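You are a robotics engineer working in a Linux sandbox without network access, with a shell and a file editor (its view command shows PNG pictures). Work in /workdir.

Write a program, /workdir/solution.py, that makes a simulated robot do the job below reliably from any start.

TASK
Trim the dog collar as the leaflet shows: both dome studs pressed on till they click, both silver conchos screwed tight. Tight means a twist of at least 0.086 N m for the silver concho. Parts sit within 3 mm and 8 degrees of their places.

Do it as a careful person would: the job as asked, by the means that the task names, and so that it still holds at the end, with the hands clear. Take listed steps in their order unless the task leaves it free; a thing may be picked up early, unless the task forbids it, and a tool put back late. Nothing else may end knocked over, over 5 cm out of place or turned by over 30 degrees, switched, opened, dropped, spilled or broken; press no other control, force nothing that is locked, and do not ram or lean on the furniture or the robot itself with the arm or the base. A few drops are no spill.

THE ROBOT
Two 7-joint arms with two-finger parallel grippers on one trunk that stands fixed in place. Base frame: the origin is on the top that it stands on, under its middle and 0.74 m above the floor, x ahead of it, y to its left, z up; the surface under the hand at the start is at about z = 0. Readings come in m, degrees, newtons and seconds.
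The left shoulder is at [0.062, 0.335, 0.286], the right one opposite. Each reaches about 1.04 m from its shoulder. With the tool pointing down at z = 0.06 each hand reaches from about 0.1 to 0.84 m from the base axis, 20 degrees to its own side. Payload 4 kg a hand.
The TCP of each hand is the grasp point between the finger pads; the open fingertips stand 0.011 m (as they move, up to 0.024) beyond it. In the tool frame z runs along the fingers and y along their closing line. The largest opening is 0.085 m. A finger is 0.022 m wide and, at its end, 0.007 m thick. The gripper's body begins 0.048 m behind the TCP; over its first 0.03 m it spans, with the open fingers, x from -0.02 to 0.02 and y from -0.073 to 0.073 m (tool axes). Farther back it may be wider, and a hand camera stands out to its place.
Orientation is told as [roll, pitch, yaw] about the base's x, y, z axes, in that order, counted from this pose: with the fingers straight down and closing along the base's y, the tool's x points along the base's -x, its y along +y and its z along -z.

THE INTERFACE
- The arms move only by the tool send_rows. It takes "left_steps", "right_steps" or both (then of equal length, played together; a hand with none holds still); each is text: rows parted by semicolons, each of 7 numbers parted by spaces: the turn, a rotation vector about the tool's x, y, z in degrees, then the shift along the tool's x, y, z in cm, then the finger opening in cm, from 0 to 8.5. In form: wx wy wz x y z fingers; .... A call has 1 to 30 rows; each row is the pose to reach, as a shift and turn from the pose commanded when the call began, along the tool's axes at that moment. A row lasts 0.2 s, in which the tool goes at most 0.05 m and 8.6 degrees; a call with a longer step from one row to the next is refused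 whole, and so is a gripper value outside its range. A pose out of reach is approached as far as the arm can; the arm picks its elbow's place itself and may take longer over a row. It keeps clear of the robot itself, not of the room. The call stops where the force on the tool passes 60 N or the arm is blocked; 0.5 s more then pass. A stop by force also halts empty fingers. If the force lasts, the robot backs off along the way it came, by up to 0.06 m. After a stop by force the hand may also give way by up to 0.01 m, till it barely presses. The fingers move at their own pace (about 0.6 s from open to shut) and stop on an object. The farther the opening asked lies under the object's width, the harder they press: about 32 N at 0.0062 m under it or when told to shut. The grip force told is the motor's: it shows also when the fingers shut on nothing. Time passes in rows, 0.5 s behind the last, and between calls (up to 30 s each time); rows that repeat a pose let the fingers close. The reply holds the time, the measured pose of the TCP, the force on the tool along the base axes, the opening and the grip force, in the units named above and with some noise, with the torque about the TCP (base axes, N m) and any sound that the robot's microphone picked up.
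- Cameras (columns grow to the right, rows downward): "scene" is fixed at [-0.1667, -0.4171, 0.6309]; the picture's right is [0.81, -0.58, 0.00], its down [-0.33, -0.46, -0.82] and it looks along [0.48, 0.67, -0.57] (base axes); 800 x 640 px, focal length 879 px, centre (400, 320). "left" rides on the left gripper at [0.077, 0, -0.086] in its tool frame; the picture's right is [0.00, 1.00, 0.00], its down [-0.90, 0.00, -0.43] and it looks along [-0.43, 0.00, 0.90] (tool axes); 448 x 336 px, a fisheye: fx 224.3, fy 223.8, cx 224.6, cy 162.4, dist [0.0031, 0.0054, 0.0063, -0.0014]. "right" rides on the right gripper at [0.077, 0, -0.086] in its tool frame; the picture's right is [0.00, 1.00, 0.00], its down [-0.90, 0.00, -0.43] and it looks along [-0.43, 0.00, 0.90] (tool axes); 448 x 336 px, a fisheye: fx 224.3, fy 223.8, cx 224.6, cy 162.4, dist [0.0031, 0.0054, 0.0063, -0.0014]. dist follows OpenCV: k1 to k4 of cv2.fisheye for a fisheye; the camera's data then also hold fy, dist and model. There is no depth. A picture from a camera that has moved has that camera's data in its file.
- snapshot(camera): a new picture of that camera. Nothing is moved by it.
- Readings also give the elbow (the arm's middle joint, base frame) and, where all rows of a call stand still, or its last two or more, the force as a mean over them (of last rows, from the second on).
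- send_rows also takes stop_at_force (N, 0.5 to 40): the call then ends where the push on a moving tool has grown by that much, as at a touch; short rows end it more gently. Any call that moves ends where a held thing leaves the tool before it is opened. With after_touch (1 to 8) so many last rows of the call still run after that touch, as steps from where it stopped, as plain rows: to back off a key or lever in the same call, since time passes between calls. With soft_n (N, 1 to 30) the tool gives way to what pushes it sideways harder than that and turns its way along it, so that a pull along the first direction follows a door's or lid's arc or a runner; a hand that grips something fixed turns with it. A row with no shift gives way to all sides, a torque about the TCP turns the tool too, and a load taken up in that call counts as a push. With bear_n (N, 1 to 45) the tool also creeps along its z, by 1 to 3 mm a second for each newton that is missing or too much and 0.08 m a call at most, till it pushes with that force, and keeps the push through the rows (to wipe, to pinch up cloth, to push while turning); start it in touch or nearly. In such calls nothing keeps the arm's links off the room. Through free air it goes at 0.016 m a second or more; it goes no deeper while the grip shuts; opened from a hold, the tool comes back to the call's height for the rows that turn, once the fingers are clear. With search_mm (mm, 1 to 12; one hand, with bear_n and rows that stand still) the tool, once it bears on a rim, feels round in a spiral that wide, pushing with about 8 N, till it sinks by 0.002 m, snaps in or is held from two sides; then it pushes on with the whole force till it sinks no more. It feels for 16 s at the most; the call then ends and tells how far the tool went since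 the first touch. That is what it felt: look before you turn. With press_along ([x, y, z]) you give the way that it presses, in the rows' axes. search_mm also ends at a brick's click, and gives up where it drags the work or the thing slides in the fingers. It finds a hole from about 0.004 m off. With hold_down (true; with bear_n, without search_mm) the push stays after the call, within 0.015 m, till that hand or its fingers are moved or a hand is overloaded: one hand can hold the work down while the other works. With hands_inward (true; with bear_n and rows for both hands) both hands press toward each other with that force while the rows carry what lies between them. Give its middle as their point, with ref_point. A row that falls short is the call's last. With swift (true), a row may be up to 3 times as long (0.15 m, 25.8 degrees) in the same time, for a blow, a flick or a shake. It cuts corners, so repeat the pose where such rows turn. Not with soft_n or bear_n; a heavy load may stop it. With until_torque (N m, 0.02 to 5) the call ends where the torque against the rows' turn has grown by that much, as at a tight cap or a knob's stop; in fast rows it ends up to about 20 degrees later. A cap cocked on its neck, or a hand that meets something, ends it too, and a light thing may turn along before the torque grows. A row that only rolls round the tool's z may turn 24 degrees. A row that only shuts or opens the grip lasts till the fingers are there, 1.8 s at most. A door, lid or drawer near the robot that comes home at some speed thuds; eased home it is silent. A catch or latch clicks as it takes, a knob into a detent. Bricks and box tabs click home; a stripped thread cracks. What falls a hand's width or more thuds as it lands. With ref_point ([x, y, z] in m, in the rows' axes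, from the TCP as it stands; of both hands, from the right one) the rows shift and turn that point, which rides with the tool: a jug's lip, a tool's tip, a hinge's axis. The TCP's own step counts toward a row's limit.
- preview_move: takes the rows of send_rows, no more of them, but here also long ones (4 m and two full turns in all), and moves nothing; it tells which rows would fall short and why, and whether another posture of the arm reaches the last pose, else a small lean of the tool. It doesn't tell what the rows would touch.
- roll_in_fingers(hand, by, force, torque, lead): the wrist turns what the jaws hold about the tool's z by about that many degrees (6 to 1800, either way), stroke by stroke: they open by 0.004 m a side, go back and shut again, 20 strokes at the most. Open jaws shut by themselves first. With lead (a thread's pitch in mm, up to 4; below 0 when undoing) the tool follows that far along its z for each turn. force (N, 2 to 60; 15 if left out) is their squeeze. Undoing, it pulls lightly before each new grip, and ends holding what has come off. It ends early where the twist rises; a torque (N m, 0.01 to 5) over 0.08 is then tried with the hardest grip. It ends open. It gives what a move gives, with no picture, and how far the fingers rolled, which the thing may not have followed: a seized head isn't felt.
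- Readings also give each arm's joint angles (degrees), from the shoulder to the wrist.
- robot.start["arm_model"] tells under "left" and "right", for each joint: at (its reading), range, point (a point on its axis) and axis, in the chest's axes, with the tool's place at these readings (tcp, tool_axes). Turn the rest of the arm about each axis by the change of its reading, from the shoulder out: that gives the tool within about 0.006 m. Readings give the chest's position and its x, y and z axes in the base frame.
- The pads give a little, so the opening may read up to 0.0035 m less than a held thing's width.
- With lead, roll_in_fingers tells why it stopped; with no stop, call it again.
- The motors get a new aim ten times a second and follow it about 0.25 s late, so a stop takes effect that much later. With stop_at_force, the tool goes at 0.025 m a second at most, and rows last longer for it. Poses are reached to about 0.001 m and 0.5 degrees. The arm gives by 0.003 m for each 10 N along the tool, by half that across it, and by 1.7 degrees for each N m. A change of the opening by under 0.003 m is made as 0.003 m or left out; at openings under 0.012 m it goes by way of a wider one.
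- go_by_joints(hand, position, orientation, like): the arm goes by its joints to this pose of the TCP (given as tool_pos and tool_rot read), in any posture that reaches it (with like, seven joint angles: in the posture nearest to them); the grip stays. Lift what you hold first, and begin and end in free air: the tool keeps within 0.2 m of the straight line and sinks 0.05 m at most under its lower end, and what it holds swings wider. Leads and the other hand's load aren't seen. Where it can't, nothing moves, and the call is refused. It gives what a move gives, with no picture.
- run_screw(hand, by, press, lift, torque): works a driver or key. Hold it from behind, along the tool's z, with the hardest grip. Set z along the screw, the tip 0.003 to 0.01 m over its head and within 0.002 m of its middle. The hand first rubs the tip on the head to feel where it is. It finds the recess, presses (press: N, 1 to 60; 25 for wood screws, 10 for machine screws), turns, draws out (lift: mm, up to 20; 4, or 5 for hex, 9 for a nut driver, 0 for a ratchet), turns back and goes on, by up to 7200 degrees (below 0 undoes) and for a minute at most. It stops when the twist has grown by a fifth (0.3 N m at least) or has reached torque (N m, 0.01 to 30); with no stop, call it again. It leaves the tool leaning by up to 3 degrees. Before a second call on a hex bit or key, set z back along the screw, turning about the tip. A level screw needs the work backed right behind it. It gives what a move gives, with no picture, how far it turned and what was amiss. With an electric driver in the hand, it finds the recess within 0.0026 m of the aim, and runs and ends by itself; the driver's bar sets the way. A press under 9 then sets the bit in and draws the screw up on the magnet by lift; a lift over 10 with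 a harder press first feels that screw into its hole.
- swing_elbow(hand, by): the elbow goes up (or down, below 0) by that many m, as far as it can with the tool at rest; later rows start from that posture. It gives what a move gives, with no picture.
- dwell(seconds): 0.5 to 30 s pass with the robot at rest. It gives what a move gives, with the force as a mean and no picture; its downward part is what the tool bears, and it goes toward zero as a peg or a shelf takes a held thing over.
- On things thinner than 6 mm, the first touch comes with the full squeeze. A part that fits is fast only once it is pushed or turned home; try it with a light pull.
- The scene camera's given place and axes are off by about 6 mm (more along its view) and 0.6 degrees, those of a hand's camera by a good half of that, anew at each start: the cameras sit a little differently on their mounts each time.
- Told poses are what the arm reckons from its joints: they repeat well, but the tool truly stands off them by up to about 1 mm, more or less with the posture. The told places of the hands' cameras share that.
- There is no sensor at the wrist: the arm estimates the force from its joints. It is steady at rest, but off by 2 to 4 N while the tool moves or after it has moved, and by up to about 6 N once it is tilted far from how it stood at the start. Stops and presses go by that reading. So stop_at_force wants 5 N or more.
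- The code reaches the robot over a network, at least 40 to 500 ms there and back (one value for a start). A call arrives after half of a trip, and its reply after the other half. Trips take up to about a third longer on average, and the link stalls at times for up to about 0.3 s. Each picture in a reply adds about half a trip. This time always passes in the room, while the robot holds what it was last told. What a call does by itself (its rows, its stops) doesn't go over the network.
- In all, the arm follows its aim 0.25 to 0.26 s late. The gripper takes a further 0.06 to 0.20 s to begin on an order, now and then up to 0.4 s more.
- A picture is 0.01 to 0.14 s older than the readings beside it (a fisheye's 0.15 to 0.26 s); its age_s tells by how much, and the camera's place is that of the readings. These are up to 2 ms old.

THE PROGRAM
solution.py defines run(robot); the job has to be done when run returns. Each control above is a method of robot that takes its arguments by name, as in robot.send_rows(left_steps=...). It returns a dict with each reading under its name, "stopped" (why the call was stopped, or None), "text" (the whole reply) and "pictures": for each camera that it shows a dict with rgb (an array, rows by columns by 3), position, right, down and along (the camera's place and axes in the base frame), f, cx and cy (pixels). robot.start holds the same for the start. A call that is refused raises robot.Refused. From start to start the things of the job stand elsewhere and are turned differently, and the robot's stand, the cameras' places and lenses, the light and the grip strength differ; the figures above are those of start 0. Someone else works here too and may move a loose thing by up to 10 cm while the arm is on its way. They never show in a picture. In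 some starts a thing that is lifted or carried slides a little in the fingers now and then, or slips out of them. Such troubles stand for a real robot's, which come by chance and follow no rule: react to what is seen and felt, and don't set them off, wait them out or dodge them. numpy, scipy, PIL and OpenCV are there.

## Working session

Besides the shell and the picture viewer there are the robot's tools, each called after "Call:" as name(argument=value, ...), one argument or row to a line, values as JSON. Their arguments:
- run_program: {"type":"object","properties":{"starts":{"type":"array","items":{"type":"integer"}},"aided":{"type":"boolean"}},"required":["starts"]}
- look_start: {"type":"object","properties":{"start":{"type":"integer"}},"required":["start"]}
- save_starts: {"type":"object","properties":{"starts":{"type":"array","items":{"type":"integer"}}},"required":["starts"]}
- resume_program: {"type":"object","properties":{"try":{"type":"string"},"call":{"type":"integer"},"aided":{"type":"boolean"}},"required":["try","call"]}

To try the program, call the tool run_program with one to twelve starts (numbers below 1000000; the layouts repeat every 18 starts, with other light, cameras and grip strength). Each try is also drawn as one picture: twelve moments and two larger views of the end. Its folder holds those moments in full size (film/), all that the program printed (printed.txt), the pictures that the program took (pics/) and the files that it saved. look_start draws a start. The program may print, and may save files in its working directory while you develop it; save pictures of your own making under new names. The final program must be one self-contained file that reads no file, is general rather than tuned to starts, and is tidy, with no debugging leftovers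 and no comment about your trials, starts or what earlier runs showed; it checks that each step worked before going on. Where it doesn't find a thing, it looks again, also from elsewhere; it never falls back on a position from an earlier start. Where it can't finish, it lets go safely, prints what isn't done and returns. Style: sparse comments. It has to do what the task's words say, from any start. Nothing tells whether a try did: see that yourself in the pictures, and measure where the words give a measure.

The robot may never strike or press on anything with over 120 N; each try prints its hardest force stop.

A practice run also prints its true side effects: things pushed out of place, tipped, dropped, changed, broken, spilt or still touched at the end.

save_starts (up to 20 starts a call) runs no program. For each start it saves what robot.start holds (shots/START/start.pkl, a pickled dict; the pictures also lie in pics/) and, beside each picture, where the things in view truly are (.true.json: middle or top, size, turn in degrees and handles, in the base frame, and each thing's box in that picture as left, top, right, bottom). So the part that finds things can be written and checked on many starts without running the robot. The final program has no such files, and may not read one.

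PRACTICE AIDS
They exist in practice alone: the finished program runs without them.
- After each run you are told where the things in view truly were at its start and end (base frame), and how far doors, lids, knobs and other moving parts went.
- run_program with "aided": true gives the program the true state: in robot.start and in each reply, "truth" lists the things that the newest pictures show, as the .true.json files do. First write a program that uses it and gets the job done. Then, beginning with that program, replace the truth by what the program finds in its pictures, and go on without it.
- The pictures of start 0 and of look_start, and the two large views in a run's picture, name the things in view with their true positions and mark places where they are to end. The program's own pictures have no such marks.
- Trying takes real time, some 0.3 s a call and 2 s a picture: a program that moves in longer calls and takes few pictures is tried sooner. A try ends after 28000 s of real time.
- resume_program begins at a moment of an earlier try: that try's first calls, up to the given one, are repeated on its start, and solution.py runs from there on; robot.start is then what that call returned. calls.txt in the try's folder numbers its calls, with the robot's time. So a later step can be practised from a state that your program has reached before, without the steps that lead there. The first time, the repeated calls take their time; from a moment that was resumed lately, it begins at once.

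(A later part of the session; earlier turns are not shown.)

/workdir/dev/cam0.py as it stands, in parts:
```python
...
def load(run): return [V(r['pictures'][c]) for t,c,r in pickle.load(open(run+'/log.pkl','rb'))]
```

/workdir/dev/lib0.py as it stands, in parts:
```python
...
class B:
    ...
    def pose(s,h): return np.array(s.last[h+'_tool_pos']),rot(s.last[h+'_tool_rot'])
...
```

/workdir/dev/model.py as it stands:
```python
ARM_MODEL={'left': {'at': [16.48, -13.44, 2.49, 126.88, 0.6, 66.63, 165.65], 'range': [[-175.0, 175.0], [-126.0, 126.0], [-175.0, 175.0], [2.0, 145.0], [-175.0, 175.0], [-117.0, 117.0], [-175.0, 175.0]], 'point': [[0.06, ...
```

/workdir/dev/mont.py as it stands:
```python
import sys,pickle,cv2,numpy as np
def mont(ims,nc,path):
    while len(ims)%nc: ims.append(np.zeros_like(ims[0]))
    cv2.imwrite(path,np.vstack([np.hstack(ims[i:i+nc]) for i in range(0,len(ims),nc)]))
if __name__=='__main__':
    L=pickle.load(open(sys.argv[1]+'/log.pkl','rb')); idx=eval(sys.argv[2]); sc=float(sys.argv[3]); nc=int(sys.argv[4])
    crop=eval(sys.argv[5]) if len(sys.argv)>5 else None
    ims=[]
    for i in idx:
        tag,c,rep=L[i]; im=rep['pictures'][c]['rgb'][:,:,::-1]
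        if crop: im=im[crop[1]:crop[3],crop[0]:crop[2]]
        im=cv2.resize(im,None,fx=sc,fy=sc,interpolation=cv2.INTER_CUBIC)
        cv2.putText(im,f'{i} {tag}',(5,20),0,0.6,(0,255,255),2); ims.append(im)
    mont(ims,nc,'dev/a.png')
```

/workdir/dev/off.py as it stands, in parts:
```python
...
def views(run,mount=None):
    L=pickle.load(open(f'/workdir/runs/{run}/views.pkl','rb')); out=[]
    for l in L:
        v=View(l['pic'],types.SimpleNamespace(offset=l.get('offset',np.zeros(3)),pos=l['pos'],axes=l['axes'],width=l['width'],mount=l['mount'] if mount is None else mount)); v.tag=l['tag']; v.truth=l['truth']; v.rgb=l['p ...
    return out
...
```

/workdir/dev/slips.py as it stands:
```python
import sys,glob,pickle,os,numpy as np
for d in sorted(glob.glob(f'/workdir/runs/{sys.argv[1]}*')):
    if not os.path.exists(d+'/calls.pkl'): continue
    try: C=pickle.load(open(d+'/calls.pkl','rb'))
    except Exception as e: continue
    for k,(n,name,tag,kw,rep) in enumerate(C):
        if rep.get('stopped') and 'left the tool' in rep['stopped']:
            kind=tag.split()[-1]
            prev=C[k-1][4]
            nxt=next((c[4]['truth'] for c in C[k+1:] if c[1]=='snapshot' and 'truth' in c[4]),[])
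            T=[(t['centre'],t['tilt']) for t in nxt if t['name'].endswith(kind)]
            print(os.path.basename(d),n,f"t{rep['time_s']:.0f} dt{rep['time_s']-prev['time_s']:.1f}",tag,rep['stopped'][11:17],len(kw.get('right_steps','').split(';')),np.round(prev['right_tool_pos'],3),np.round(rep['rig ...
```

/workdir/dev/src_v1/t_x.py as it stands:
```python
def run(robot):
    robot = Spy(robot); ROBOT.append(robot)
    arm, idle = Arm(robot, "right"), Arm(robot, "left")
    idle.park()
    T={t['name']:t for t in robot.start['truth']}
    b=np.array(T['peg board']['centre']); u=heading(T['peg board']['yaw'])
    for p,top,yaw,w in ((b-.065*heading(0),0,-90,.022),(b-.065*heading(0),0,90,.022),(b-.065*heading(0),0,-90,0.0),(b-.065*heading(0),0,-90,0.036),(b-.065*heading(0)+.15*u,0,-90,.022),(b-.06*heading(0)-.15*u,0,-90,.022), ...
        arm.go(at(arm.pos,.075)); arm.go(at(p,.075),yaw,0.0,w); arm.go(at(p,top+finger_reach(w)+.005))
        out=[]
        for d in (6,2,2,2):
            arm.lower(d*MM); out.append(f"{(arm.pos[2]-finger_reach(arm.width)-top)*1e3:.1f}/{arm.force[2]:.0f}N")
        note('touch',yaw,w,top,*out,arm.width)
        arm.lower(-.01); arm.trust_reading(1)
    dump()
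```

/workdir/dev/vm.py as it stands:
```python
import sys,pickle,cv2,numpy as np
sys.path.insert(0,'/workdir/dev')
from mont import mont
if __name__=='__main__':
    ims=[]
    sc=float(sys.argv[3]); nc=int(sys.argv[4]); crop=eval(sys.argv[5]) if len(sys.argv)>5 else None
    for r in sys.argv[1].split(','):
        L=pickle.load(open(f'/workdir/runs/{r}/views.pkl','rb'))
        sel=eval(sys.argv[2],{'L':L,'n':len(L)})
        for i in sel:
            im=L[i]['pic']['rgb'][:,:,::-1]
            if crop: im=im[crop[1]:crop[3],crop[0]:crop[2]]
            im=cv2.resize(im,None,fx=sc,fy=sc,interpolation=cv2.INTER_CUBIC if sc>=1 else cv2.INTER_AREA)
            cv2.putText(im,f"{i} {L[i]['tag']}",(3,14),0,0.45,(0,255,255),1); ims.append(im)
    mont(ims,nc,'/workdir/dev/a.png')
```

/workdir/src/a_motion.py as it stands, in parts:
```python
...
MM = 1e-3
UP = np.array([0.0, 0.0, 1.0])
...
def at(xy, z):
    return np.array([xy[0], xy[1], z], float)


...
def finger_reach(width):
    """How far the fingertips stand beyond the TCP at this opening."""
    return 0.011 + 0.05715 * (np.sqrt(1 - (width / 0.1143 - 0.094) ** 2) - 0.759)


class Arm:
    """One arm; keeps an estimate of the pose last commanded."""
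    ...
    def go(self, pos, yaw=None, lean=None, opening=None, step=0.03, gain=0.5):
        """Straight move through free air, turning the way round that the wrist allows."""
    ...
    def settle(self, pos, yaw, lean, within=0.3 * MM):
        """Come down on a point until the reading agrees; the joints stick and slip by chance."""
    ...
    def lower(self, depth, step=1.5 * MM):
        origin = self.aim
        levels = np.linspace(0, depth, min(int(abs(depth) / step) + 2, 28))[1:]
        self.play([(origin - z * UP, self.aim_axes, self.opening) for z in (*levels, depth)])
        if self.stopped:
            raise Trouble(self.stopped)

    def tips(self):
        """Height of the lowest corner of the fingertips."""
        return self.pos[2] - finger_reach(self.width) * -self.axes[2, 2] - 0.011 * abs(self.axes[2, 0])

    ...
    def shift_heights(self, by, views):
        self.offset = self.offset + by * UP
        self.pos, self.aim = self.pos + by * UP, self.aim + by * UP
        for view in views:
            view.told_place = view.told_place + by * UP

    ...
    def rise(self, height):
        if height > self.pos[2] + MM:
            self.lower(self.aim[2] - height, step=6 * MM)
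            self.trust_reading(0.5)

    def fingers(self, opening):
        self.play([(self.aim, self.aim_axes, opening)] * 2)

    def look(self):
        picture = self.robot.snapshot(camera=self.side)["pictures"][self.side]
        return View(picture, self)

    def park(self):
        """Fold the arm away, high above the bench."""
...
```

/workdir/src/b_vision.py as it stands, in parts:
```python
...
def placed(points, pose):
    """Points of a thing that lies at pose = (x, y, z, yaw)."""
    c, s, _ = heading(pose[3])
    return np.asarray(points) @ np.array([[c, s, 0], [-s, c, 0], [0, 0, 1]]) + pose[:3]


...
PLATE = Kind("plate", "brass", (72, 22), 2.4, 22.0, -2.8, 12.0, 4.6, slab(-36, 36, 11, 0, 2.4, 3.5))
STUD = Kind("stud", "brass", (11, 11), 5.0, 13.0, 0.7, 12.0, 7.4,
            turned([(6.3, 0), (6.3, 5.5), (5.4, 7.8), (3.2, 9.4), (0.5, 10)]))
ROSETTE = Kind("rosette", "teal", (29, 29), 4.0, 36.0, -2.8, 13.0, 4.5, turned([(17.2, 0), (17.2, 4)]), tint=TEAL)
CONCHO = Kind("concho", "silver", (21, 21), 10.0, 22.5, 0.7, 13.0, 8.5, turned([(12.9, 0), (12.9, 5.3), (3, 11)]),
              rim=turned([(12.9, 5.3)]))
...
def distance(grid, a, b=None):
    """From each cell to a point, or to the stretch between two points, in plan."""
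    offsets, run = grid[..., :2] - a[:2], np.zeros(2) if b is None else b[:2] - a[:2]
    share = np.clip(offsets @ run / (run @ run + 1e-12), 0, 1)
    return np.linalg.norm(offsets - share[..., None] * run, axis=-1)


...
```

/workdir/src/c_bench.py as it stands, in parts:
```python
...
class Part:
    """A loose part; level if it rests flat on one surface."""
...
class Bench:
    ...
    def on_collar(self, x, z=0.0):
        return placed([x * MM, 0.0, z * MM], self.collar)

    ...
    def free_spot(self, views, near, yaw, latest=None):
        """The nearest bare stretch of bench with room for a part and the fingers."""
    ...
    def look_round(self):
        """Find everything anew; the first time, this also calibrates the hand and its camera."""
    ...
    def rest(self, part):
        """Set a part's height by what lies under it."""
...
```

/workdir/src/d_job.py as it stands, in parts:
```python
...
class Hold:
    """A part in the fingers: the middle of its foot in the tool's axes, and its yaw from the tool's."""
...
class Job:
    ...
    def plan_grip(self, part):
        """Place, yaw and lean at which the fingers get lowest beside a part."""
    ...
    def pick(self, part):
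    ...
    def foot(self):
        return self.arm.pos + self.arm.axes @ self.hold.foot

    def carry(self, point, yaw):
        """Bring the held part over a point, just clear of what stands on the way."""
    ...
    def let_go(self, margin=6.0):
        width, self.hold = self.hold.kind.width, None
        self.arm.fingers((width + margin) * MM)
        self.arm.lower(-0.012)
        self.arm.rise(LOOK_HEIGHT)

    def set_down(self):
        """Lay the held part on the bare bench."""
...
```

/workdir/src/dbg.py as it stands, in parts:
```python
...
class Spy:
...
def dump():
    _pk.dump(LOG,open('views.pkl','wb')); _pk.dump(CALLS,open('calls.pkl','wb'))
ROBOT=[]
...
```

```bash
cd /workdir && cat test.sh; cat src/t_x.py; cat > src/t_slip.py <<'E'

def run(robot):
    robot = Spy(robot); ROBOT.append(robot)
    job = Job(robot); arm, bench = job.arm, job.bench
    job.idle.park()
    bench.look_round()
    try:
        for kind in (STUD, CONCHO, STUD, CONCHO, ROSETTE, PLATE):
            part = next(p for p in bench.loose if p.kind is kind)
            home = part.pose.copy()
            job.pick(part); yaw = arm.yaw; t0 = robot.t
            try:
                for k in range(14):
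                    job.carry(bench.on_collar(76 * (k % 4 - 1)) if k % 2 == 0 else home[:3], yaw)
                job.set_down(); bench.loose.pop()
                print(kind.name, 'no slip', round(robot.t - t0))
            except Trouble as e:
                job.hold = None
                w = arm.width
                arm.rise(0.15); arm.fingers(0.06); arm.look()
                print(kind.name, 'slip at carry', k, round(robot.t - t0), 'w', w, [(t['centre'], t['tilt']) for t in robot.truth if t['name'].endswith(kind.name)])
    finally:
        dump()
E
./test.sh slip
```

```text
#!/bin/bash
cd /workdir; cat src/a_motion.py src/b_vision.py src/c_bench.py src/d_job.py src/dbg.py dev/model.py src/${1:-t_x}.py > solution.py; python3 -c "import ast;ast.parse(open('solution.py').read())"
def run(robot):
    robot = Spy(robot); ROBOT.append(robot)
    robot.start=dict(robot.start); robot.start['arm_model']=ARM_MODEL
    arm = Arm(robot, "right"); arm.shift_heights(0.29e-3,[])
    place=np.array([.2294,.2808,0.0099+finger_reach(.0225)])
    def T():
        t=min([t for t in robot.truth if t['name'].endswith('concho')],key=lambda t:np.hypot(t['centre'][0]-.229,t['centre'][1]-.28))
        c=[t for t in robot.truth if t['name']=='dog collar']; r=min([t for t in robot.truth if t['name'].endswith('rosette')],key=lambda t:np.hypot(t['centre'][0]-.229,t['centre'][1]-.28))
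        return t['yaw'],t['foot_top_z'][0],c[0]['yaw'] if c else None,r['yaw']
    middle=arm.azimuth(place)-180; yaw=middle+70; span=150
    arm.go(at(place,.092),yaw,0.0,.036); arm.settle(place+.012*UP,yaw,0.0,.5*MM); arm.lower(arm.pos[2]-place[2],step=3*MM)
    sq=.0188; down=place-4.5*MM*UP; total=0; extra=0
    for k in range(40):
        arm.play([(place,tool_axes(yaw),sq)]*3+[(down,tool_axes(yaw),sq)]*2)
        t0,f0,y0=arm.torque[2],arm.force[2],T()[0]
        arm.play([(down,tool_axes(yaw-a),sq) for a in (3,6)])
        t1,f1,y1=arm.torque[2],arm.force[2],T()[0]
        s=f"{t0:.2f} d{t1-t0:.2f} F{f0:.0f},{f1:.0f} g{arm.grip:.0f} dy{wrap(y0-y1):.0f}"
        if wrap(y0-y1)>3 and total<2100:
            arm.play([(down,tool_axes(yaw-a),sq) for a in np.linspace(6,span,8)[1:]],until_torque=0.15)
            s+=f" | {wrap(yaw-arm.yaw):.0f} d{arm.torque[2]-t0:.2f} F{arm.force[2]:.0f} {'STOP' if arm.stopped else ''} dy{(y1-T()[0])%360:.0f}"
        else: extra+=1
        total+=(y0-T()[0]+20)%360-20
        turned=wrap(yaw-arm.yaw); z=(arm.pos-place)
        arm.play([(place,tool_axes(yaw-turned),sq),(place,tool_axes(yaw-turned),.033)]+[(place,tool_axes(yaw-a),.033) for a in np.linspace(turned,0,int(abs(turned)/22)+2)])
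        note(s,'tot',total,T(),z,'J3',arm.joints[2],arm.heard)
        if extra>11: break
    arm.rise(.09)
    dump()cat: src/slip.py: No such file or directory
```

Call:
run_program(
  starts=[6,13],
  aided=true,
)

```text
start 6: the program ran to its end; ended at 230 s after 121 calls; force stops 0; side effects: none; picture: runs/029_start6/film.png
truly, at the start (base frame, m): dog collar middle [0.258, 0.116, 0.006], turned 100.0 degrees; brass plate middle [0.405, 0.077, 0.018], turned -90.0 degrees; leather rosette middle [0.405, 0.272, 0.019], turned -90.0 degrees; leather rosette middle [0.405, -0.056, 0.019], turned -90.0 degrees; silver concho middle [0.405, 0.207, 0.022], turned 90.0 degrees; dome stud middle [0.405, 0.154, 0.022], turned 90.0 degrees; silver concho middle [0.405, -0.118, 0.022], turned 90.0 degrees; dome stud middle [0.405, 0.0, 0.022], turned 90.0 degrees; collar leaflet middle [0.589, 0.017, 0.133], turned -98.0 degrees; peg board middle [0.405, 0.08, 0.01], turned -90.0 degrees; leather ring middle [0.33, -0.24, 0.006], turned -90.0 degrees; leather ring middle [0.26, -0.24, 0.006], turned -90.0 degrees; maul head middle [0.42, -0.295, 0.031], turned -90.0 degrees; leather ring middle [0.33, -0.31, 0.006], turned -90.0 degrees; leather ring middle [0.26, -0.31, 0.006], turned -90.0 degrees
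truly, at the end (base frame, m): dog collar middle [0.258, 0.116, 0.006], turned 100.0 degrees; brass plate middle [0.332, 0.173, 0.001], turned -103.0 degrees; leather rosette middle [0.405, 0.272, 0.019], turned -90.0 degrees; leather rosette middle [0.405, -0.056, 0.019], turned -90.0 degrees; silver concho middle [0.405, 0.207, 0.022], turned 90.0 degrees; dome stud middle [0.405, 0.154, 0.022], turned 90.0 degrees; silver concho middle [0.405, -0.118, 0.022], turned 90.0 degrees; dome stud middle [0.405, 0.0, 0.022], turned 90.0 degrees; peg board middle [0.405, 0.08, 0.01], turned -90.0 degrees; collar leaflet middle [0.589, 0.017, 0.133], turned -98.0 degrees
Looking again: the right arm fell short (stopped in row 7 (right hand): the held thing left the tool; the commanded pose is now the measured one)
Looking again: the plate has been moved
Looking again: the plate is not in the fingers
Looking again: stopped in row 3 (right hand): the held thing left the tool; the commanded pose is now the measured one
Not done: plate, stud, stud, rosette, rosette, concho, concho

start 13: the program ran to its end; ended at 917 s after 454 calls; force stops 0; side effects: none; picture: runs/029_start13/film.png
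truly, at the start (base frame, m): dog collar middle [0.293, 0.111, 0.006], turned 82.0 degrees; brass plate middle [0.412, 0.088, 0.018], turned -88.0 degrees; leather rosette middle [0.406, 0.283, 0.019], turned -88.0 degrees; leather rosette middle [0.416, -0.045, 0.019], turned -88.0 degrees; silver concho middle [0.408, 0.218, 0.022], turned 92.0 degrees; dome stud middle [0.41, 0.165, 0.022], turned 92.0 degrees; silver concho middle [0.418, -0.107, 0.022], turned 92.0 degrees; dome stud middle [0.415, 0.011, 0.022], turned 92.0 degrees; collar leaflet middle [0.584, 0.081, 0.133], turned -91.0 degrees; peg board middle [0.412, 0.09, 0.01], turned -88.0 degrees; maul head middle [0.42, -0.295, 0.031], turned -90.0 degrees; leather ring middle [0.33, -0.24, 0.006], turned -90.0 degrees; leather ring middle [0.26, -0.24, 0.006], turned -90.0 degrees; leather ring middle [0.33, -0.31, 0.006], turned -90.0 degrees; leather ring middle [0.26, -0.31, 0.006], turned -90.0 degrees
truly, at the end (base frame, m): dog collar middle [0.291, 0.115, 0.006], turned 81.0 degrees; brass plate middle [0.291, 0.118, 0.006], turned 81.0 degrees; leather rosette middle [0.304, 0.193, 0.006], turned -99.0 degrees; leather rosette middle [0.28, 0.043, 0.006], turned -100.0 degrees; silver concho middle [0.304, 0.193, 0.014], turned 163.0 degrees; dome stud middle [0.296, 0.145, 0.013], turned 68.0 degrees; silver concho middle [0.28, 0.043, 0.014], turned 151.0 degrees; dome stud middle [0.287, 0.091, 0.013], turned 81.0 degrees; peg board middle [0.412, 0.09, 0.01], turned -88.0 degrees; collar leaflet middle [0.584, 0.081, 0.133], turned -91.0 degrees; leather ring middle [0.26, -0.24, 0.006], turned -90.0 degrees; leather ring middle [0.33, -0.24, 0.006], turned -90.0 degrees; maul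 head middle [0.42, -0.295, 0.031], turned -90.0 degrees; leather ring middle [0.26, -0.31, 0.006], turned -90.0 degrees; leather ring middle [0.33, -0.31, 0.006], turned -90.0 degrees
Looking again: stopped in row 6 (right hand): the held thing left the tool; the commanded pose is now the measured one
Looking again: stopped in row 3 (right hand): the held thing left the tool; the commanded pose is now the measured one
Looking again: the stud is not where it was seen
The collar is trimmed.
```

```bash
cd /workdir && python3 dev/slips.py 029; grep -v ' place \| ends \| mount \| survey ' runs/029_start6/notes.txt | cut -c1-170; echo; grep -B4 -A8 'TROUBLE' runs/029_start13/notes.txt | grep -v ' place \| ends \| mount \| survey '| cut -c1-170
```

```text
029_start13 86 t157 dt2.2 over stud row 6  6 [0.297 0.143 0.044] [0.297 0.144 0.043] [([0.297, 0.141, 0.014], 0), ([0.415, 0.011, 0.022], 0)]
029_start13 87 t158 dt1.0 over stud row 3  10 [0.297 0.144 0.043] [0.297 0.144 0.054] [([0.297, 0.141, 0.014], 0), ([0.415, 0.011, 0.022], 0)]
029_start6 48 t88 dt1.8 hover plate row 7  7 [0.405 0.077 0.047] [0.257 0.12  0.048] [([0.292, 0.11, 0.004], 6)]
029_start6 119 t222 dt0.9 hover plate row 3  13 [0.332 0.173 0.025] [0.332 0.172 0.034] []
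#11 v1 t25 bench [325.0 113.0 0] -1.60
#29 v10 t57 part plate 0.0106 [0.67] [255.1 112.5 4.6 81.9] [-1.56 -7.14 0 -18.1]
#29 v10 t57 aim 0.0000 0.98 {'strap': 0.88, ('post', -27.0): 1.0, ('post', 27.0): 1.0} [0.14 0.25 0 0.1]
#33 v11 t66 part plate 0.97 [1.0] [404.3 76.5 17.0 -90.0] [-0.91 -0.43 0 -0.03]
#33 v11 t66 part plate 0.97 [1.0] [404.3 76.5 17.0 -90.0] [-0 0 0 0]
#36 v12 t69 hover 90.02 0.0000 True 1.00 [0.08 0.93 0 -0.13]
#45 v12 t84 grip [0.12 -0 21.6] 0.0220 31.20 [0.06 0.08 -0.1]
#48 v12 t88 TROUBLE the right arm fell short (stopped in row 7 (right hand): the held thing left the tool; the commanded pose is now the measured one)
#71 v22 t132 seek plate 0.88 [291.0 109.5 4.4 -100.0]
#73 v23 t138 part plate 0.0102 [0.66] [256.9 115.9 4.6 80.9] [0.37 -3.69 0 -19.1]
#73 v23 t138 aim 0.0000 0.98 {'strap': 0.86, ('post', -27.0): 1.0, ('post', 27.0): 1.0} [0.84 -0.1 0 0.07]
#77 v24 t148 part plate 0.95 [1.0] [291.3 108.7 0 -102.5] [0.31 -0.81 0 -2.47]
#77 v24 t148 part plate 0.96 [1.0] [291.3 108.7 0 -102.5] [-0 0 0 0.01]
#80 v25 t150 hover 77.54 0.0000 False 0.39 [-4.55 8.1 0 0.68]
#80 v25 t150 TROUBLE the plate has been moved
#104 v35 t195 seek plate 0.82 [331.5 172.5 4.4 -100.0]
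#106 v36 t201 part plate 0.0095 [0.59] [254.6 111.6 4.6 82.0] [-1.86 -7.9 0 -17.9]
#106 v36 t201 aim 0.0000 0.98 {'strap': 0.89, ('post', -27.0): 1.0, ('post', 27.0): 0.92} [0.01 -0.13 0 0.09]
#110 v37 t211 part plate 0.91 [1.0] [331.7 172.2 0 -102.7] [0.19 -0.3 0 -2.71]
#110 v37 t211 part plate 0.91 [1.0] [331.7 172.2 0 -102.7] [0 -0 0 -0]
#113 v38 t214 hover 77.29 0.0000 True 1.00 [0.15 0.08 0 0.09]
#118 v38 t222 grip [0.49 -0 24.8] 0.0000 21.20 [0.21 1 2]
#118 v38 t222 TROUBLE the plate is not in the fingers
#119 v38 t222 TROUBLE stopped in row 3 (right hand): the held thing left the tool; the commanded pose is now the measured one

#72 v17 t135 hover -88.18 0.0000 True 1.00 [0.34 -0.33 0 0]
#80 v17 t149 grip [-0.5 -0 25.7] 0.0128 33.50 [-0.05 0.5 0.15]
#84 v18 t154 over 0.92 -0.88 TRUE[-0.74 1.32 0.1] y82 tilt0
#84 v18 t154 unmoved 1.00 [0.32 -0.04 -0.05 0.05]
#86 v18 t157 TROUBLE stopped in row 6 (right hand): the held thing left the tool; the commanded pose is now the measured one
#87 v18 t158 TROUBLE stopped in row 3 (right hand): the held thing left the tool; the commanded pose is now the measured one
#109 v28 t199 shows plate 0.59
--
#119 v29 t222 FITTED stud 27.00 TRUE[1.42 -0.34 7] y69 tilt0
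#121 v30 t224 part stud 0.73 [0.67] [292.6 86.3 7.4 82.4] [4.14 -2.51 0 0]
#121 v30 t224 aim -27.00 0.97 {'strap': 0.9, ('post', -76.0): 0.75, ('plate', 0.0): 1.0} [0.29 0.5 0 0.03]
#123 v31 t227 part stud 0.41 [0.29] [269.0 -48.5 11.0 -90.0] [-1 1 0 0]
#123 v31 t227 TROUBLE the stud is not where it was seen
#145 v41 t267 shows plate 0.60
```

```bash
cd /workdir && cat dev/calls.py; python3 dev/calls.py 029_start6 110 121; python3 dev/calls.py 029_start13 84 90; python3 dev/vm.py 029_start6 "[24,25,37,38]" 1.3 2
```

```text
import sys,pickle,numpy as np
C=pickle.load(open(f'/workdir/runs/{sys.argv[1]}/calls.pkl','rb'))
a,b=int(sys.argv[2]),int(sys.argv[3])
for n,name,tag,kw,r in C:
    if a<=n<=b:
        if name=='snapshot': print(n,'snap',tag); continue
        rows=kw.get('right_steps','').split(';')
        last=' '.join(f'{float(v):.2f}' for v in rows[-1].split()) if rows[0] else ''
        print(n,f"t{r['time_s']:.0f}",name[:4],len(rows),last,{k:v for k,v in kw.items() if k not in('right_steps','press_along')},'->',np.round(np.array(r['right_tool_pos'])*1e3,1),r['right_tool_rot'],'F',r['right_force'],'Tz',r['right_torque'][2],'w',r['right_gripper_width'],r['stopped'] or '')
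110 snap look plate
111 t213 send 4 -0.00 -0.10 2.66 7.74 -0.06 -0.03 3.50 {} -> [330.8 171.8  90.7] [-0.2, 0.1, 77.7] F [-0.4, -0.1, -1.6] Tz -0.01 w 0.0353 
112 t214 send 2 -0.10 -0.00 0.00 -0.03 -0.03 2.61 3.50 {} -> [332.  172.1  63.7] [-0.2, 0.3, 77.7] F [0.2, 0.4, -0.2] Tz -0.07 w 0.0353 
113 snap hover plate
114 t216 send 3 -0.10 -0.17 0.31 -0.01 0.02 3.32 3.50 {} -> [331.7 172.1  30.8] [0.2, -0.1, 77.2] F [-1.2, -0.1, 0.3] Tz 0.05 w 0.0353 
115 t218 send 6 0.10 0.05 -0.04 -0.00 0.00 0.40 3.50 {} -> [331.5 172.3  26.6] [0.2, -0.1, 77.2] F [-0.1, -0.4, -0.1] Tz 0.12 w 0.0353 
116 t219 send 4 0.00 0.00 0.00 0.00 0.00 0.37 3.50 {} -> [331.5 172.7  23.1] [0.2, -0.1, 77.2] F [0.5, 0.8, 0.1] Tz 0.02 w 0.0353 
117 t220 send 2 0.00 0.00 0.00 0.00 0.00 0.00 2.70 {} -> [331.5 172.7  23.2] [0.2, -0.1, 77.2] F [0.3, 0.9, 0.1] Tz 0.02 w 0.0273 
118 t222 send 2 0.00 0.00 0.00 0.00 0.00 0.00 0.00 {} -> [331.9 173.2  24.9] [0.1, -0.2, 77.2] F [-0.3, 0.9, 3.2] Tz -0.1 w 0.0 
119 t222 send 13 0.00 0.00 0.00 0.00 0.00 -6.75 0.00 {} -> [331.6 172.   34. ] [0.1, -0.1, 77.2] F [-0.9, 0.2, -1.0] Tz -0.04 w 0.0 stopped in row 3 (right hand): the held thing left the tool; the commanded pose is now the measured one
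120 t225 send 11 0.00 0.00 0.00 -0.01 0.01 -5.64 0.00 {} -> [331.5 171.9  90.8] [0.1, -0.2, 77.2] F [0.1, -0.1, -1.2] Tz -0.15 w 0.0 
121 t230 send 19 0.00 0.00 0.00 -0.03 0.02 -10.78 0.00 {} -> [331.7 172.2 198.4] [0.1, -0.2, 77.2] F [0.1, -0.2, -0.9] Tz 0.1 w 0.0 
84 snap over stud
85 t155 send 2 -0.05 -0.00 -0.05 0.01 -0.00 1.41 0.00 {} -> [296.6 143.1  44.2] [-0.1, 0.0, -97.6] F [0.6, 0.8, 0.2] Tz -0.01 w 0.0128 
86 t157 send 6 -0.05 -0.00 -0.00 -0.03 -0.03 0.41 0.00 {} -> [296.6 143.6  42.9] [-0.1, 0.0, -97.6] F [0.6, 0.6, 2.4] Tz -0.15 w 0.0 stopped in row 6 (right hand): the held thing left the tool; the commanded pose is now the measured one
87 t158 send 10 0.00 0.00 0.00 -0.00 -0.01 -4.89 0.00 {} -> [296.9 143.7  54.2] [-0.1, 0.1, -97.6] F [0.4, 1.8, -0.7] Tz -0.04 w 0.0 stopped in row 3 (right hand): the held thing left the tool; the commanded pose is now the measured one
88 t161 send 8 0.00 0.00 0.00 0.01 -0.01 -3.76 0.00 {} -> [296.8 143.6  92.1] [-0.1, 0.0, -97.6] F [0.9, -1.4, -1.0] Tz -0.1 w 0.0 
89 t164 send 11 0.00 0.00 0.00 0.01 -0.01 -5.78 0.00 {} -> [296.2 143.6 150. ] [-0.1, 0.0, -97.6] F [1.7, -1.0, -1.7] Tz -0.06 w 0.0 
90 t167 send 12 -0.07 -0.09 -77.60 -14.58 -0.74 -5.99 8.50 {} -> [269.7   0.3 209.1] [0.1, -0.2, -20.1] F [1.2, 0.5, 0.8] Tz -0.07 w 0.0853 
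```

View /workdir/dev/a.png

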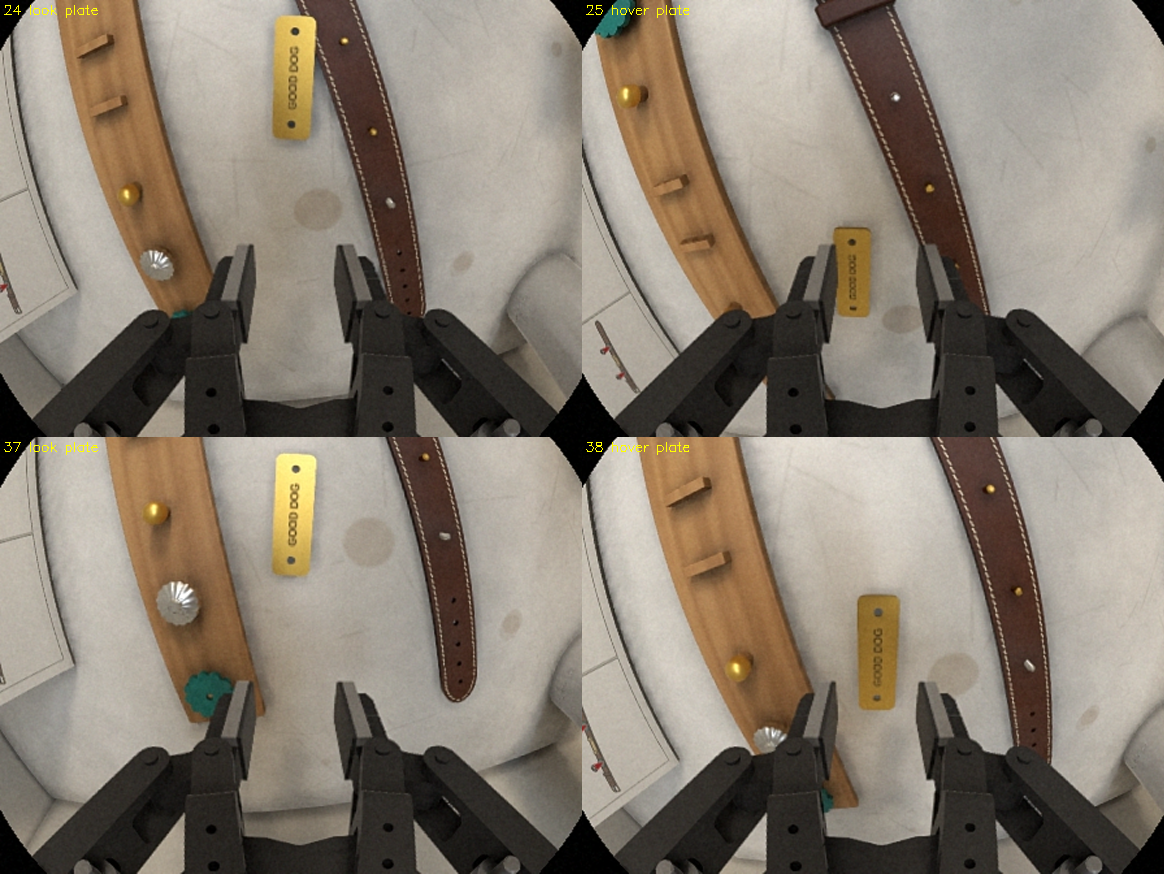

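```bash
cd /workdir && cat > src/t_x.py <<'E'

def run(robot):
    robot = Spy(robot); ROBOT.append(robot)
    robot.start=dict(robot.start); robot.start['arm_model']=ARM_MODEL
    arm = Arm(robot, "right"); arm.shift_heights(1.6e-3,[])
    def P():
        arm.look()
        return [t for t in robot.truth if t['name']=='brass plate'][0]
    for press, sq in ((0,.0195),(2,.0195),(4,.0195),(2,0),(4,0),(6,0),(1,.0195),(1,0.017)):
        arm.fingers(.035); arm.rise(.06)
        t=P(); yaw=t['yaw']%180
        place=at(t['centre'],finger_reach(.022))
        arm.go(at(place,.05),yaw,0.0); arm.settle(place+4*MM*UP,yaw,0.0,.4*MM); arm.lower(arm.pos[2]-place[2]+press*MM)
        z0,f0=arm.tips(),arm.force[2]
        arm.fingers(.027); arm.fingers(sq)
        s=f"press {press} sq {sq} tips {z0*1e3:.1f} F{f0:.0f} -> {arm.tips()*1e3:.1f} F{arm.force[2]:.0f} w{arm.width*1e3:.1f} g{arm.grip:.0f}"
        try:
            arm.lower(-.012-press*MM); t=P(); s+=f" up {t['foot_top_z']} tilt {t['tilt']} tips {arm.tips()*1e3:.1f} w{arm.width*1e3:.1f}"
            arm.fingers(0.0); t=P(); s+=f" shut {t['foot_top_z']} tilt {t['tilt']} w{arm.width*1e3:.1f}"
            arm.lower(arm.tips())
        except Trouble as e: s+=' LOST'
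        print(s)
    dump()
E
./test.sh
```

```text
(no output)
```

Call:
resume_program(
  try="029_start6",
  call=114,
  aided=true,
)

```text
start 6: the program ran to its end; ended at 377 s after 116 calls; force stops 1, the hardest at 60 N; side effects: collar plate is still touched; picture: runs/030_start6/film.png
truly, at the start (base frame, m): dog collar middle [0.258, 0.116, 0.006], turned 100.0 degrees; brass plate middle [0.405, 0.077, 0.018], turned -90.0 degrees; leather rosette middle [0.405, 0.272, 0.019], turned -90.0 degrees; leather rosette middle [0.405, -0.056, 0.019], turned -90.0 degrees; silver concho middle [0.405, 0.207, 0.022], turned 90.0 degrees; dome stud middle [0.405, 0.154, 0.022], turned 90.0 degrees; silver concho middle [0.405, -0.118, 0.022], turned 90.0 degrees; dome stud middle [0.405, 0.0, 0.022], turned 90.0 degrees; collar leaflet middle [0.589, 0.017, 0.133], turned -98.0 degrees; peg board middle [0.405, 0.08, 0.01], turned -90.0 degrees; leather ring middle [0.33, -0.24, 0.006], turned -90.0 degrees; leather ring middle [0.26, -0.24, 0.006], turned -90.0 degrees; maul head middle [0.42, -0.295, 0.031], turned -90.0 degrees; leather ring middle [0.33, -0.31, 0.006], turned -90.0 degrees; leather ring middle [0.26, -0.31, 0.006], turned -90.0 degrees
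truly, at the end (base frame, m): dog collar middle [0.258, 0.116, 0.006], turned 100.0 degrees; brass plate middle [0.337, 0.168, 0.001], turned -103.0 degrees; leather rosette middle [0.405, 0.272, 0.019], turned -90.0 degrees; leather rosette middle [0.405, -0.056, 0.019], turned -90.0 degrees; silver concho middle [0.405, 0.207, 0.022], turned 90.0 degrees; dome stud middle [0.405, 0.154, 0.022], turned 90.0 degrees; silver concho middle [0.405, -0.118, 0.022], turned 90.0 degrees; dome stud middle [0.405, 0.0, 0.022], turned 90.0 degrees; peg board middle [0.405, 0.08, 0.01], turned -90.0 degrees; collar leaflet middle [0.589, 0.017, 0.133], turned -98.0 degrees; leather ring middle [0.33, -0.24, 0.006], turned -90.0 degrees; leather ring middle [0.26, -0.24, 0.006], turned -90.0 degrees
press 0 sq 0.0195 tips 1.4 F-0 -> 2.0 F2 w19.2 g0 up [0.0, 0.003] tilt 0 tips 12.0 w19.2 shut [0.0, 0.003] tilt 0 w0.0
press 2 sq 0.0195 tips -0.0 F1 -> -0.0 F6 w22.0 g18 up [0.012, 0.014] tilt 0 tips 11.8 w22.0 shut [0.012, 0.014] tilt 0 w22.0
press 4 sq 0.0195 tips -0.0 F6 -> -0.1 F6 w22.0 g18 up [0.012, 0.014] tilt 0 tips 11.8 w22.0 shut [0.012, 0.014] tilt 0 w22.0
press 2 sq 0 tips -0.1 F2 -> 0.1 F4 w22.0 g31 up [0.012, 0.015] tilt 0 tips 12.1 w22.0 shut [0.012, 0.015] tilt 0 w22.0
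press 4 sq 0 tips -0.1 F4 -> -0.2 F7 w22.0 g31 up [0.012, 0.015] tilt 0 tips 12.6 w22.0 shut [0.012, 0.015] tilt 0 w22.0
press 6 sq 0 tips -0.1 F11 -> -0.1 F10 w22.0 g31 up [0.012, 0.015] tilt 0 tips 12.1 w22.0 shut [0.012, 0.014] tilt 0 w22.0
press 1 sq 0.0195 tips 0.1 F0 -> -0.2 F3 w22.0 g18 up [0.012, 0.014] tilt 0 tips 11.4 w22.0 shut [0.012, 0.015] tilt 0 w22.0
press 1 sq 0.017 tips 0.2 F0 -> -0.1 F2 w22.0 g18 up [0.012, 0.015] tilt 0 tips 12.0 w22.0 shut [0.012, 0.014] tilt 0 w22.0
```

```bash
cd /workdir && python3 dev/calls.py 030_start6 0 200 | grep -i 'stop' | cut -c1-250; grep -n -i 'stop' runs/030_start6/calls.txt | head; head -3 runs/030_start6/calls.txt | cut -c1-200; ls runs/030_start6; grep -c . runs/030_start6/calls.txt
```

```text
31 t258 send 2 0.00 0.00 0.00 0.00 0.00 0.00 3.50 {} -> [332.9 174.   24.8] [0.0, 0.2, 77.0] F [-0.1, 0.9, 0.3] Tz -0.08 w 0.0357 stopped in row 1 (right hand): the force on the tool passed its limit at 60 N (the readings are from after the stop); th
1 2.6 s send_rows
2 8.0 s go_by_joints
3 9.1 s send_rows
calls.pkl
calls.txt
film
film.png
notes.txt
pics
printed.txt
solution.py
views.pkl
230
```

```bash
cd /workdir && python3 dev/calls.py 030_start6 24 33 | cut -c1-330
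```

```text
24 t248 send 2 0.00 0.00 0.00 0.00 0.00 0.00 2.70 {} -> [333.1 173.6  22.4] [0.0, 0.1, 76.6] F [0.4, -0.2, 3.9] Tz -0.15 w 0.0279 
25 t250 send 2 0.00 0.00 0.00 0.00 0.00 0.00 1.95 {} -> [332.8 173.4  22.9] [0.0, 0.1, 76.9] F [-0.8, -1.5, 5.7] Tz -0.06 w 0.022 
26 t253 send 11 0.00 0.00 0.00 0.00 0.00 -1.40 1.95 {} -> [333.  173.1  34.7] [0.0, 0.1, 76.9] F [0.3, 0.3, -0.3] Tz 0.09 w 0.022 
27 snap 
28 t255 send 2 0.00 0.00 0.00 0.00 0.00 0.00 0.00 {} -> [333.  173.   34.4] [0.0, 0.1, 76.9] F [0.2, 0.3, -0.4] Tz 0.08 w 0.022 
29 snap 
30 t257 send 9 0.00 0.00 0.00 0.00 0.00 1.15 0.00 {} -> [332.9 173.3  23.2] [0.0, 0.1, 76.9] F [-0.1, -0.4, -1.0] Tz -0.05 w 0.022 
31 t258 send 2 0.00 0.00 0.00 0.00 0.00 0.00 3.50 {} -> [332.9 174.   24.8] [0.0, 0.2, 77.0] F [-0.1, 0.9, 0.3] Tz -0.08 w 0.0357 stopped in row 1 (right hand): the force on the tool passed its limit at 60 N (the readings are from after the stop); the commanded pose is now the measured one
32 t260 send 7 0.00 0.00 0.00 0.01 0.00 -3.36 3.50 {} -> [333.  173.2  57.3] [0.0, 0.2, 76.9] F [-0.4, -0.1, -0.4] Tz -0.09 w 0.0357 
33 snap 
```

```bash
cd /workdir && cat > src/t_slip.py <<'E'

def run(robot):
    robot = Spy(robot); ROBOT.append(robot)
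    job = Job(robot); arm, bench = job.arm, job.bench
    job.idle.park()
    bench.look_round()
    rng = np.random.default_rng(1)
    def T(kind):
        arm.go([0.3, 0.1, 0.2], -20., 0., step=.045); arm.look()
        return [t for t in robot.truth if t['name'].endswith(kind.name)]
    out = []
    try:
        for n in range(40):
            kind = (STUD, CONCHO)[n % 2]
            ts = [t for t in T(kind) if t['tilt'] < 3 and t['centre'][2] - kind.height * MM / 2 > -1.5 * MM]
            ts = [t for t in ts if min(distance(np.array(t['centre']), bench.on_collar(x)) for x in (-76, -27, 27, 76)) > 0.004]
            if not ts: continue
            t = ts[0]
            part = Part(kind, np.r_[t['centre'][:2], 0, -90.]); bench.loose = [p for p in bench.loose if distance(p.pose, part.pose) > 0.01 and p.kind in (PLATE, ROSETTE)] + [part]; bench.rest(part)
            place, yaw, lean = job.plan_grip(part)
            arm.go(at(place, .05), yaw, lean, (kind.width + 13) * MM, step=.045); arm.go(place + 3 * MM * UP); arm.lower(arm.pos[2] - place[2])
            arm.fingers(0.0)
            if abs(arm.width - kind.width * MM) > 2 * MM:
                out.append(f'{kind.name} missed'); arm.fingers(.04); arm.rise(.1); continue
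            job.hold = Hold(kind, arm.axes.T @ (part.pose[:3] - arm.pos) * [1, 0, 1], lean, 0); bench.loose.remove(part)
            t0 = robot.t
            try:
                arm.lower(-0.005)
                for k in range(4):
                    job.carry(bench.on_collar(rng.uniform(-76, 76)) if k % 2 == 0 else placed([rng.uniform(-.15, .15), 0, 0], bench.board), yaw)
                spot = bench.free_spot(bench.views, at((.33, rng.uniform(0, .2)), 0), arm.yaw)
                job.carry(spot, yaw); arm.lower(job.foot()[2] - MM); job.let_go()
                out.append('.')
            except Trouble as e:
                job.hold = None; p = arm.pos; dt = robot.t - t0
                arm.fingers(0.04); arm.rise(.1)
                t = min(T(kind), key=lambda t: distance(np.array(t['centre']), p))
                out.append(f"\n{n} {kind.name} dt{dt:.0f} {t['centre']} tilt {t['tilt']}")
    finally:
        print(' '.join(out))
        dump()
E
./test.sh t_slip
```

```text
(no output)
```

Call:
run_program(
  starts=[6,13],
  aided=true,
)

```text
start 6: the program ran to its end; ended at 1384 s after 708 calls; force stops 0; side effects: none; picture: runs/031_start6/film.png
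truly, at the start (base frame, m): dog collar middle [0.258, 0.116, 0.006], turned 100.0 degrees; brass plate middle [0.405, 0.077, 0.018], turned -90.0 degrees; leather rosette middle [0.405, 0.272, 0.019], turned -90.0 degrees; leather rosette middle [0.405, -0.056, 0.019], turned -90.0 degrees; silver concho middle [0.405, 0.207, 0.022], turned 90.0 degrees; dome stud middle [0.405, 0.154, 0.022], turned 90.0 degrees; silver concho middle [0.405, -0.118, 0.022], turned 90.0 degrees; dome stud middle [0.405, 0.0, 0.022], turned 90.0 degrees; collar leaflet middle [0.589, 0.017, 0.133], turned -98.0 degrees; peg board middle [0.405, 0.08, 0.01], turned -90.0 degrees; leather ring middle [0.33, -0.24, 0.006], turned -90.0 degrees; leather ring middle [0.26, -0.24, 0.006], turned -90.0 degrees; maul head middle [0.42, -0.295, 0.031], turned -90.0 degrees; leather ring middle [0.33, -0.31, 0.006], turned -90.0 degrees; leather ring middle [0.26, -0.31, 0.006], turned -90.0 degrees
truly, at the end (base frame, m): dog collar middle [0.258, 0.116, 0.006], turned 100.0 degrees; brass plate middle [0.42, 0.07, 0.018], turned -87.0 degrees; leather rosette middle [0.413, 0.263, 0.019], turned -87.0 degrees; leather rosette middle [0.429, -0.065, 0.019], turned -87.0 degrees; silver concho middle [0.338, 0.005, 0.005], turned 45.0 degrees; dome stud middle [0.342, 0.091, 0.007], turned -173.0 degrees; silver concho middle [0.432, -0.127, 0.022], turned 92.0 degrees; dome stud middle [0.428, -0.009, 0.022], turned 157.0 degrees; peg board middle [0.423, 0.07, 0.01], turned -87.0 degrees; collar leaflet middle [0.589, 0.017, 0.133], turned -98.0 degrees; leather ring middle [0.33, -0.24, 0.006], turned -90.0 degrees; leather ring middle [0.26, -0.24, 0.006], turned -90.0 degrees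; maul head middle [0.42, -0.295, 0.031], turned -90.0 degrees; leather ring middle [0.33, -0.31, 0.006], turned -90.0 degrees; leather ring middle [0.26, -0.31, 0.006], turned -90.0 degrees
. . 
2 stud dt11 [0.405, 0.002, 0.022] tilt 0 . . . . . . . . . . . . . . . . . . . . . . . . . . . . . . . . 
35 concho dt3 [0.329, 0.038, 0.005] tilt 0 . . 
38 stud dt15 [0.342, 0.091, 0.007] tilt 90 .

start 13: the program crashed; ended at 89 s after 44 calls; force stops 0; side effects: none; picture: runs/031_start13/film.png
truly, at the start (base frame, m): dog collar middle [0.293, 0.111, 0.006], turned 82.0 degrees; brass plate middle [0.412, 0.088, 0.018], turned -88.0 degrees; leather rosette middle [0.406, 0.283, 0.019], turned -88.0 degrees; leather rosette middle [0.416, -0.045, 0.019], turned -88.0 degrees; silver concho middle [0.408, 0.218, 0.022], turned 92.0 degrees; dome stud middle [0.41, 0.165, 0.022], turned 92.0 degrees; silver concho middle [0.418, -0.107, 0.022], turned 92.0 degrees; dome stud middle [0.415, 0.011, 0.022], turned 92.0 degrees; collar leaflet middle [0.584, 0.081, 0.133], turned -91.0 degrees; peg board middle [0.412, 0.09, 0.01], turned -88.0 degrees; maul head middle [0.42, -0.295, 0.031], turned -90.0 degrees; leather ring middle [0.33, -0.24, 0.006], turned -90.0 degrees; leather ring middle [0.26, -0.24, 0.006], turned -90.0 degrees; leather ring middle [0.33, -0.31, 0.006], turned -90.0 degrees; leather ring middle [0.26, -0.31, 0.006], turned -90.0 degrees
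truly, at the end (base frame, m): 

Traceback (most recent call last):
  File "solution.py", line 1277, in run
    job.carry(spot, yaw); arm.lower(job.foot()[2] - MM); job.let_go()
    ~~~~~~~~~^^^^^^^^^^^
  File "solution.py", line 965, in carry
    self.bench.travel(at(goal, max(height, arm.pos[2])), yaw, hold.lean)
    ~~~~~~~~~~~~~~~~~^^^^^^^^^^^^^^^^^^^^^^^^^^^^^^^^^^^^^^^^^^^^^^^^^^^
  File "solution.py", line 612, in travel
    arm.go(pos, yaw, lean, opening)
    ~~~~~~^^^^^^^^^^^^^^^^^^^^^^^^^
  File "solution.py", line 120, in go
    raise Trouble(f"the {self.side} arm fell short ({self.stopped or 'out of reach'})")
<run_path>.Trouble: the right arm fell short (stopped in row 5 (right hand): the held thing left the tool; the commanded pose is now the measured one)

During handling of the above exception, another exception occurred:

Traceback (most recent call last):
  File "solution.py", line 1282, in run
    t = min(T(kind), key=lambda t: distance(np.array(t['centre']), p))
ValueError: min() iterable argument is empty
```

```bash
cd /workdir && python3 - <<'E'
import pickle,numpy as np
V=pickle.load(open('runs/031_start6/views.pkl','rb'))
print([t for t in V[-1]['truth'] if 'stud' in t['name']][0])
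last=None
for i,v in enumerate(V):
    b=[(t['centre'],t['yaw']) for t in v['truth'] if t['name']=='peg board']
    if b!=last: print(i,v['n'],b); last=b
E
python3 dev/calls.py 031_start13 36 44 | cut -c1-260; python3 dev/vm.py 031_start13 "[n-1]" 1.5 1
```

```text
{'name': 'dome stud', 'centre': [0.342, 0.091, 0.007], 'size': [0.013, 0.013, 0.01], 'yaw': -173.0, 'tilt': 90, 'foot_top_z': [-0.001, 0.015]}
0 4 [([0.405, 0.08, 0.01], -90.0)]
12 62 [([0.404, 0.083, 0.01], -90.0)]
13 76 [([0.404, 0.082, 0.01], -90.0)]
16 112 [([0.406, 0.074, 0.01], -91.0)]
21 198 [([0.409, 0.07, 0.01], -90.0)]
23 232 [([0.421, 0.07, 0.01], -87.0)]
41 542 [([0.423, 0.07, 0.01], -87.0)]
36 t72 send 2 0.00 0.00 0.00 0.00 -0.00 -0.11 0.00 {} -> [292.2 117.5  50.1] [0.0, 0.1, -88.2] F [0.2, -0.2, -0.2] Tz -0.13 w 0.0128 
37 t75 send 8 -0.00 -0.07 0.00 -16.47 11.87 -0.04 0.00 {} -> [415.7 -43.6  50.5] [0.1, 0.1, -88.1] F [-1.8, -0.1, 1.0] Tz 0.04 w 0.0128 
38 t77 send 7 0.05 -0.05 0.05 10.93 -12.77 -0.01 0.00 {} -> [284.3  61.9  50.4] [0.0, 0.1, -88.2] F [0.5, -0.6, 0.9] Tz -0.01 w 0.0128 
39 t79 send 7 -0.00 -0.05 0.00 -10.88 12.81 -0.00 0.00 {} -> [415.5 -44.1  50.8] [0.3, -0.1, -88.2] F [0.0, -0.8, -0.4] Tz -0.02 w 0.0128 
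40 t81 send 6 0.15 0.05 0.00 10.79 -7.04 -0.05 0.00 {} -> [353.6  46.4  50.6] [0.0, 0.0, -88.3] F [1.9, -1.6, 1.4] Tz -0.13 w 0.0 stopped in row 5 (right hand): the held thing left the tool; the commanded pose is now the measured one
41 t82 send 2 0.00 0.00 0.00 0.00 0.00 0.00 4.00 {} -> [353.6  46.4  50.5] [0.0, 0.1, -88.3] F [1.6, -1.1, 1.3] Tz -0.09 w 0.04 
42 t85 send 10 0.00 0.00 0.00 0.00 0.00 -4.92 4.00 {} -> [353.9  46.7  99.8] [0.0, 0.1, -88.3] F [0.9, -0.6, 0.3] Tz -0.07 w 0.04 
43 t88 send 11 0.03 -0.04 -68.30 5.51 -5.21 -9.99 4.00 {} -> [299.6 100.1 199.7] [0.1, -0.2, -19.9] F [1.6, -1.2, -0.5] Tz -0.12 w 0.04 
44 snap cal
```

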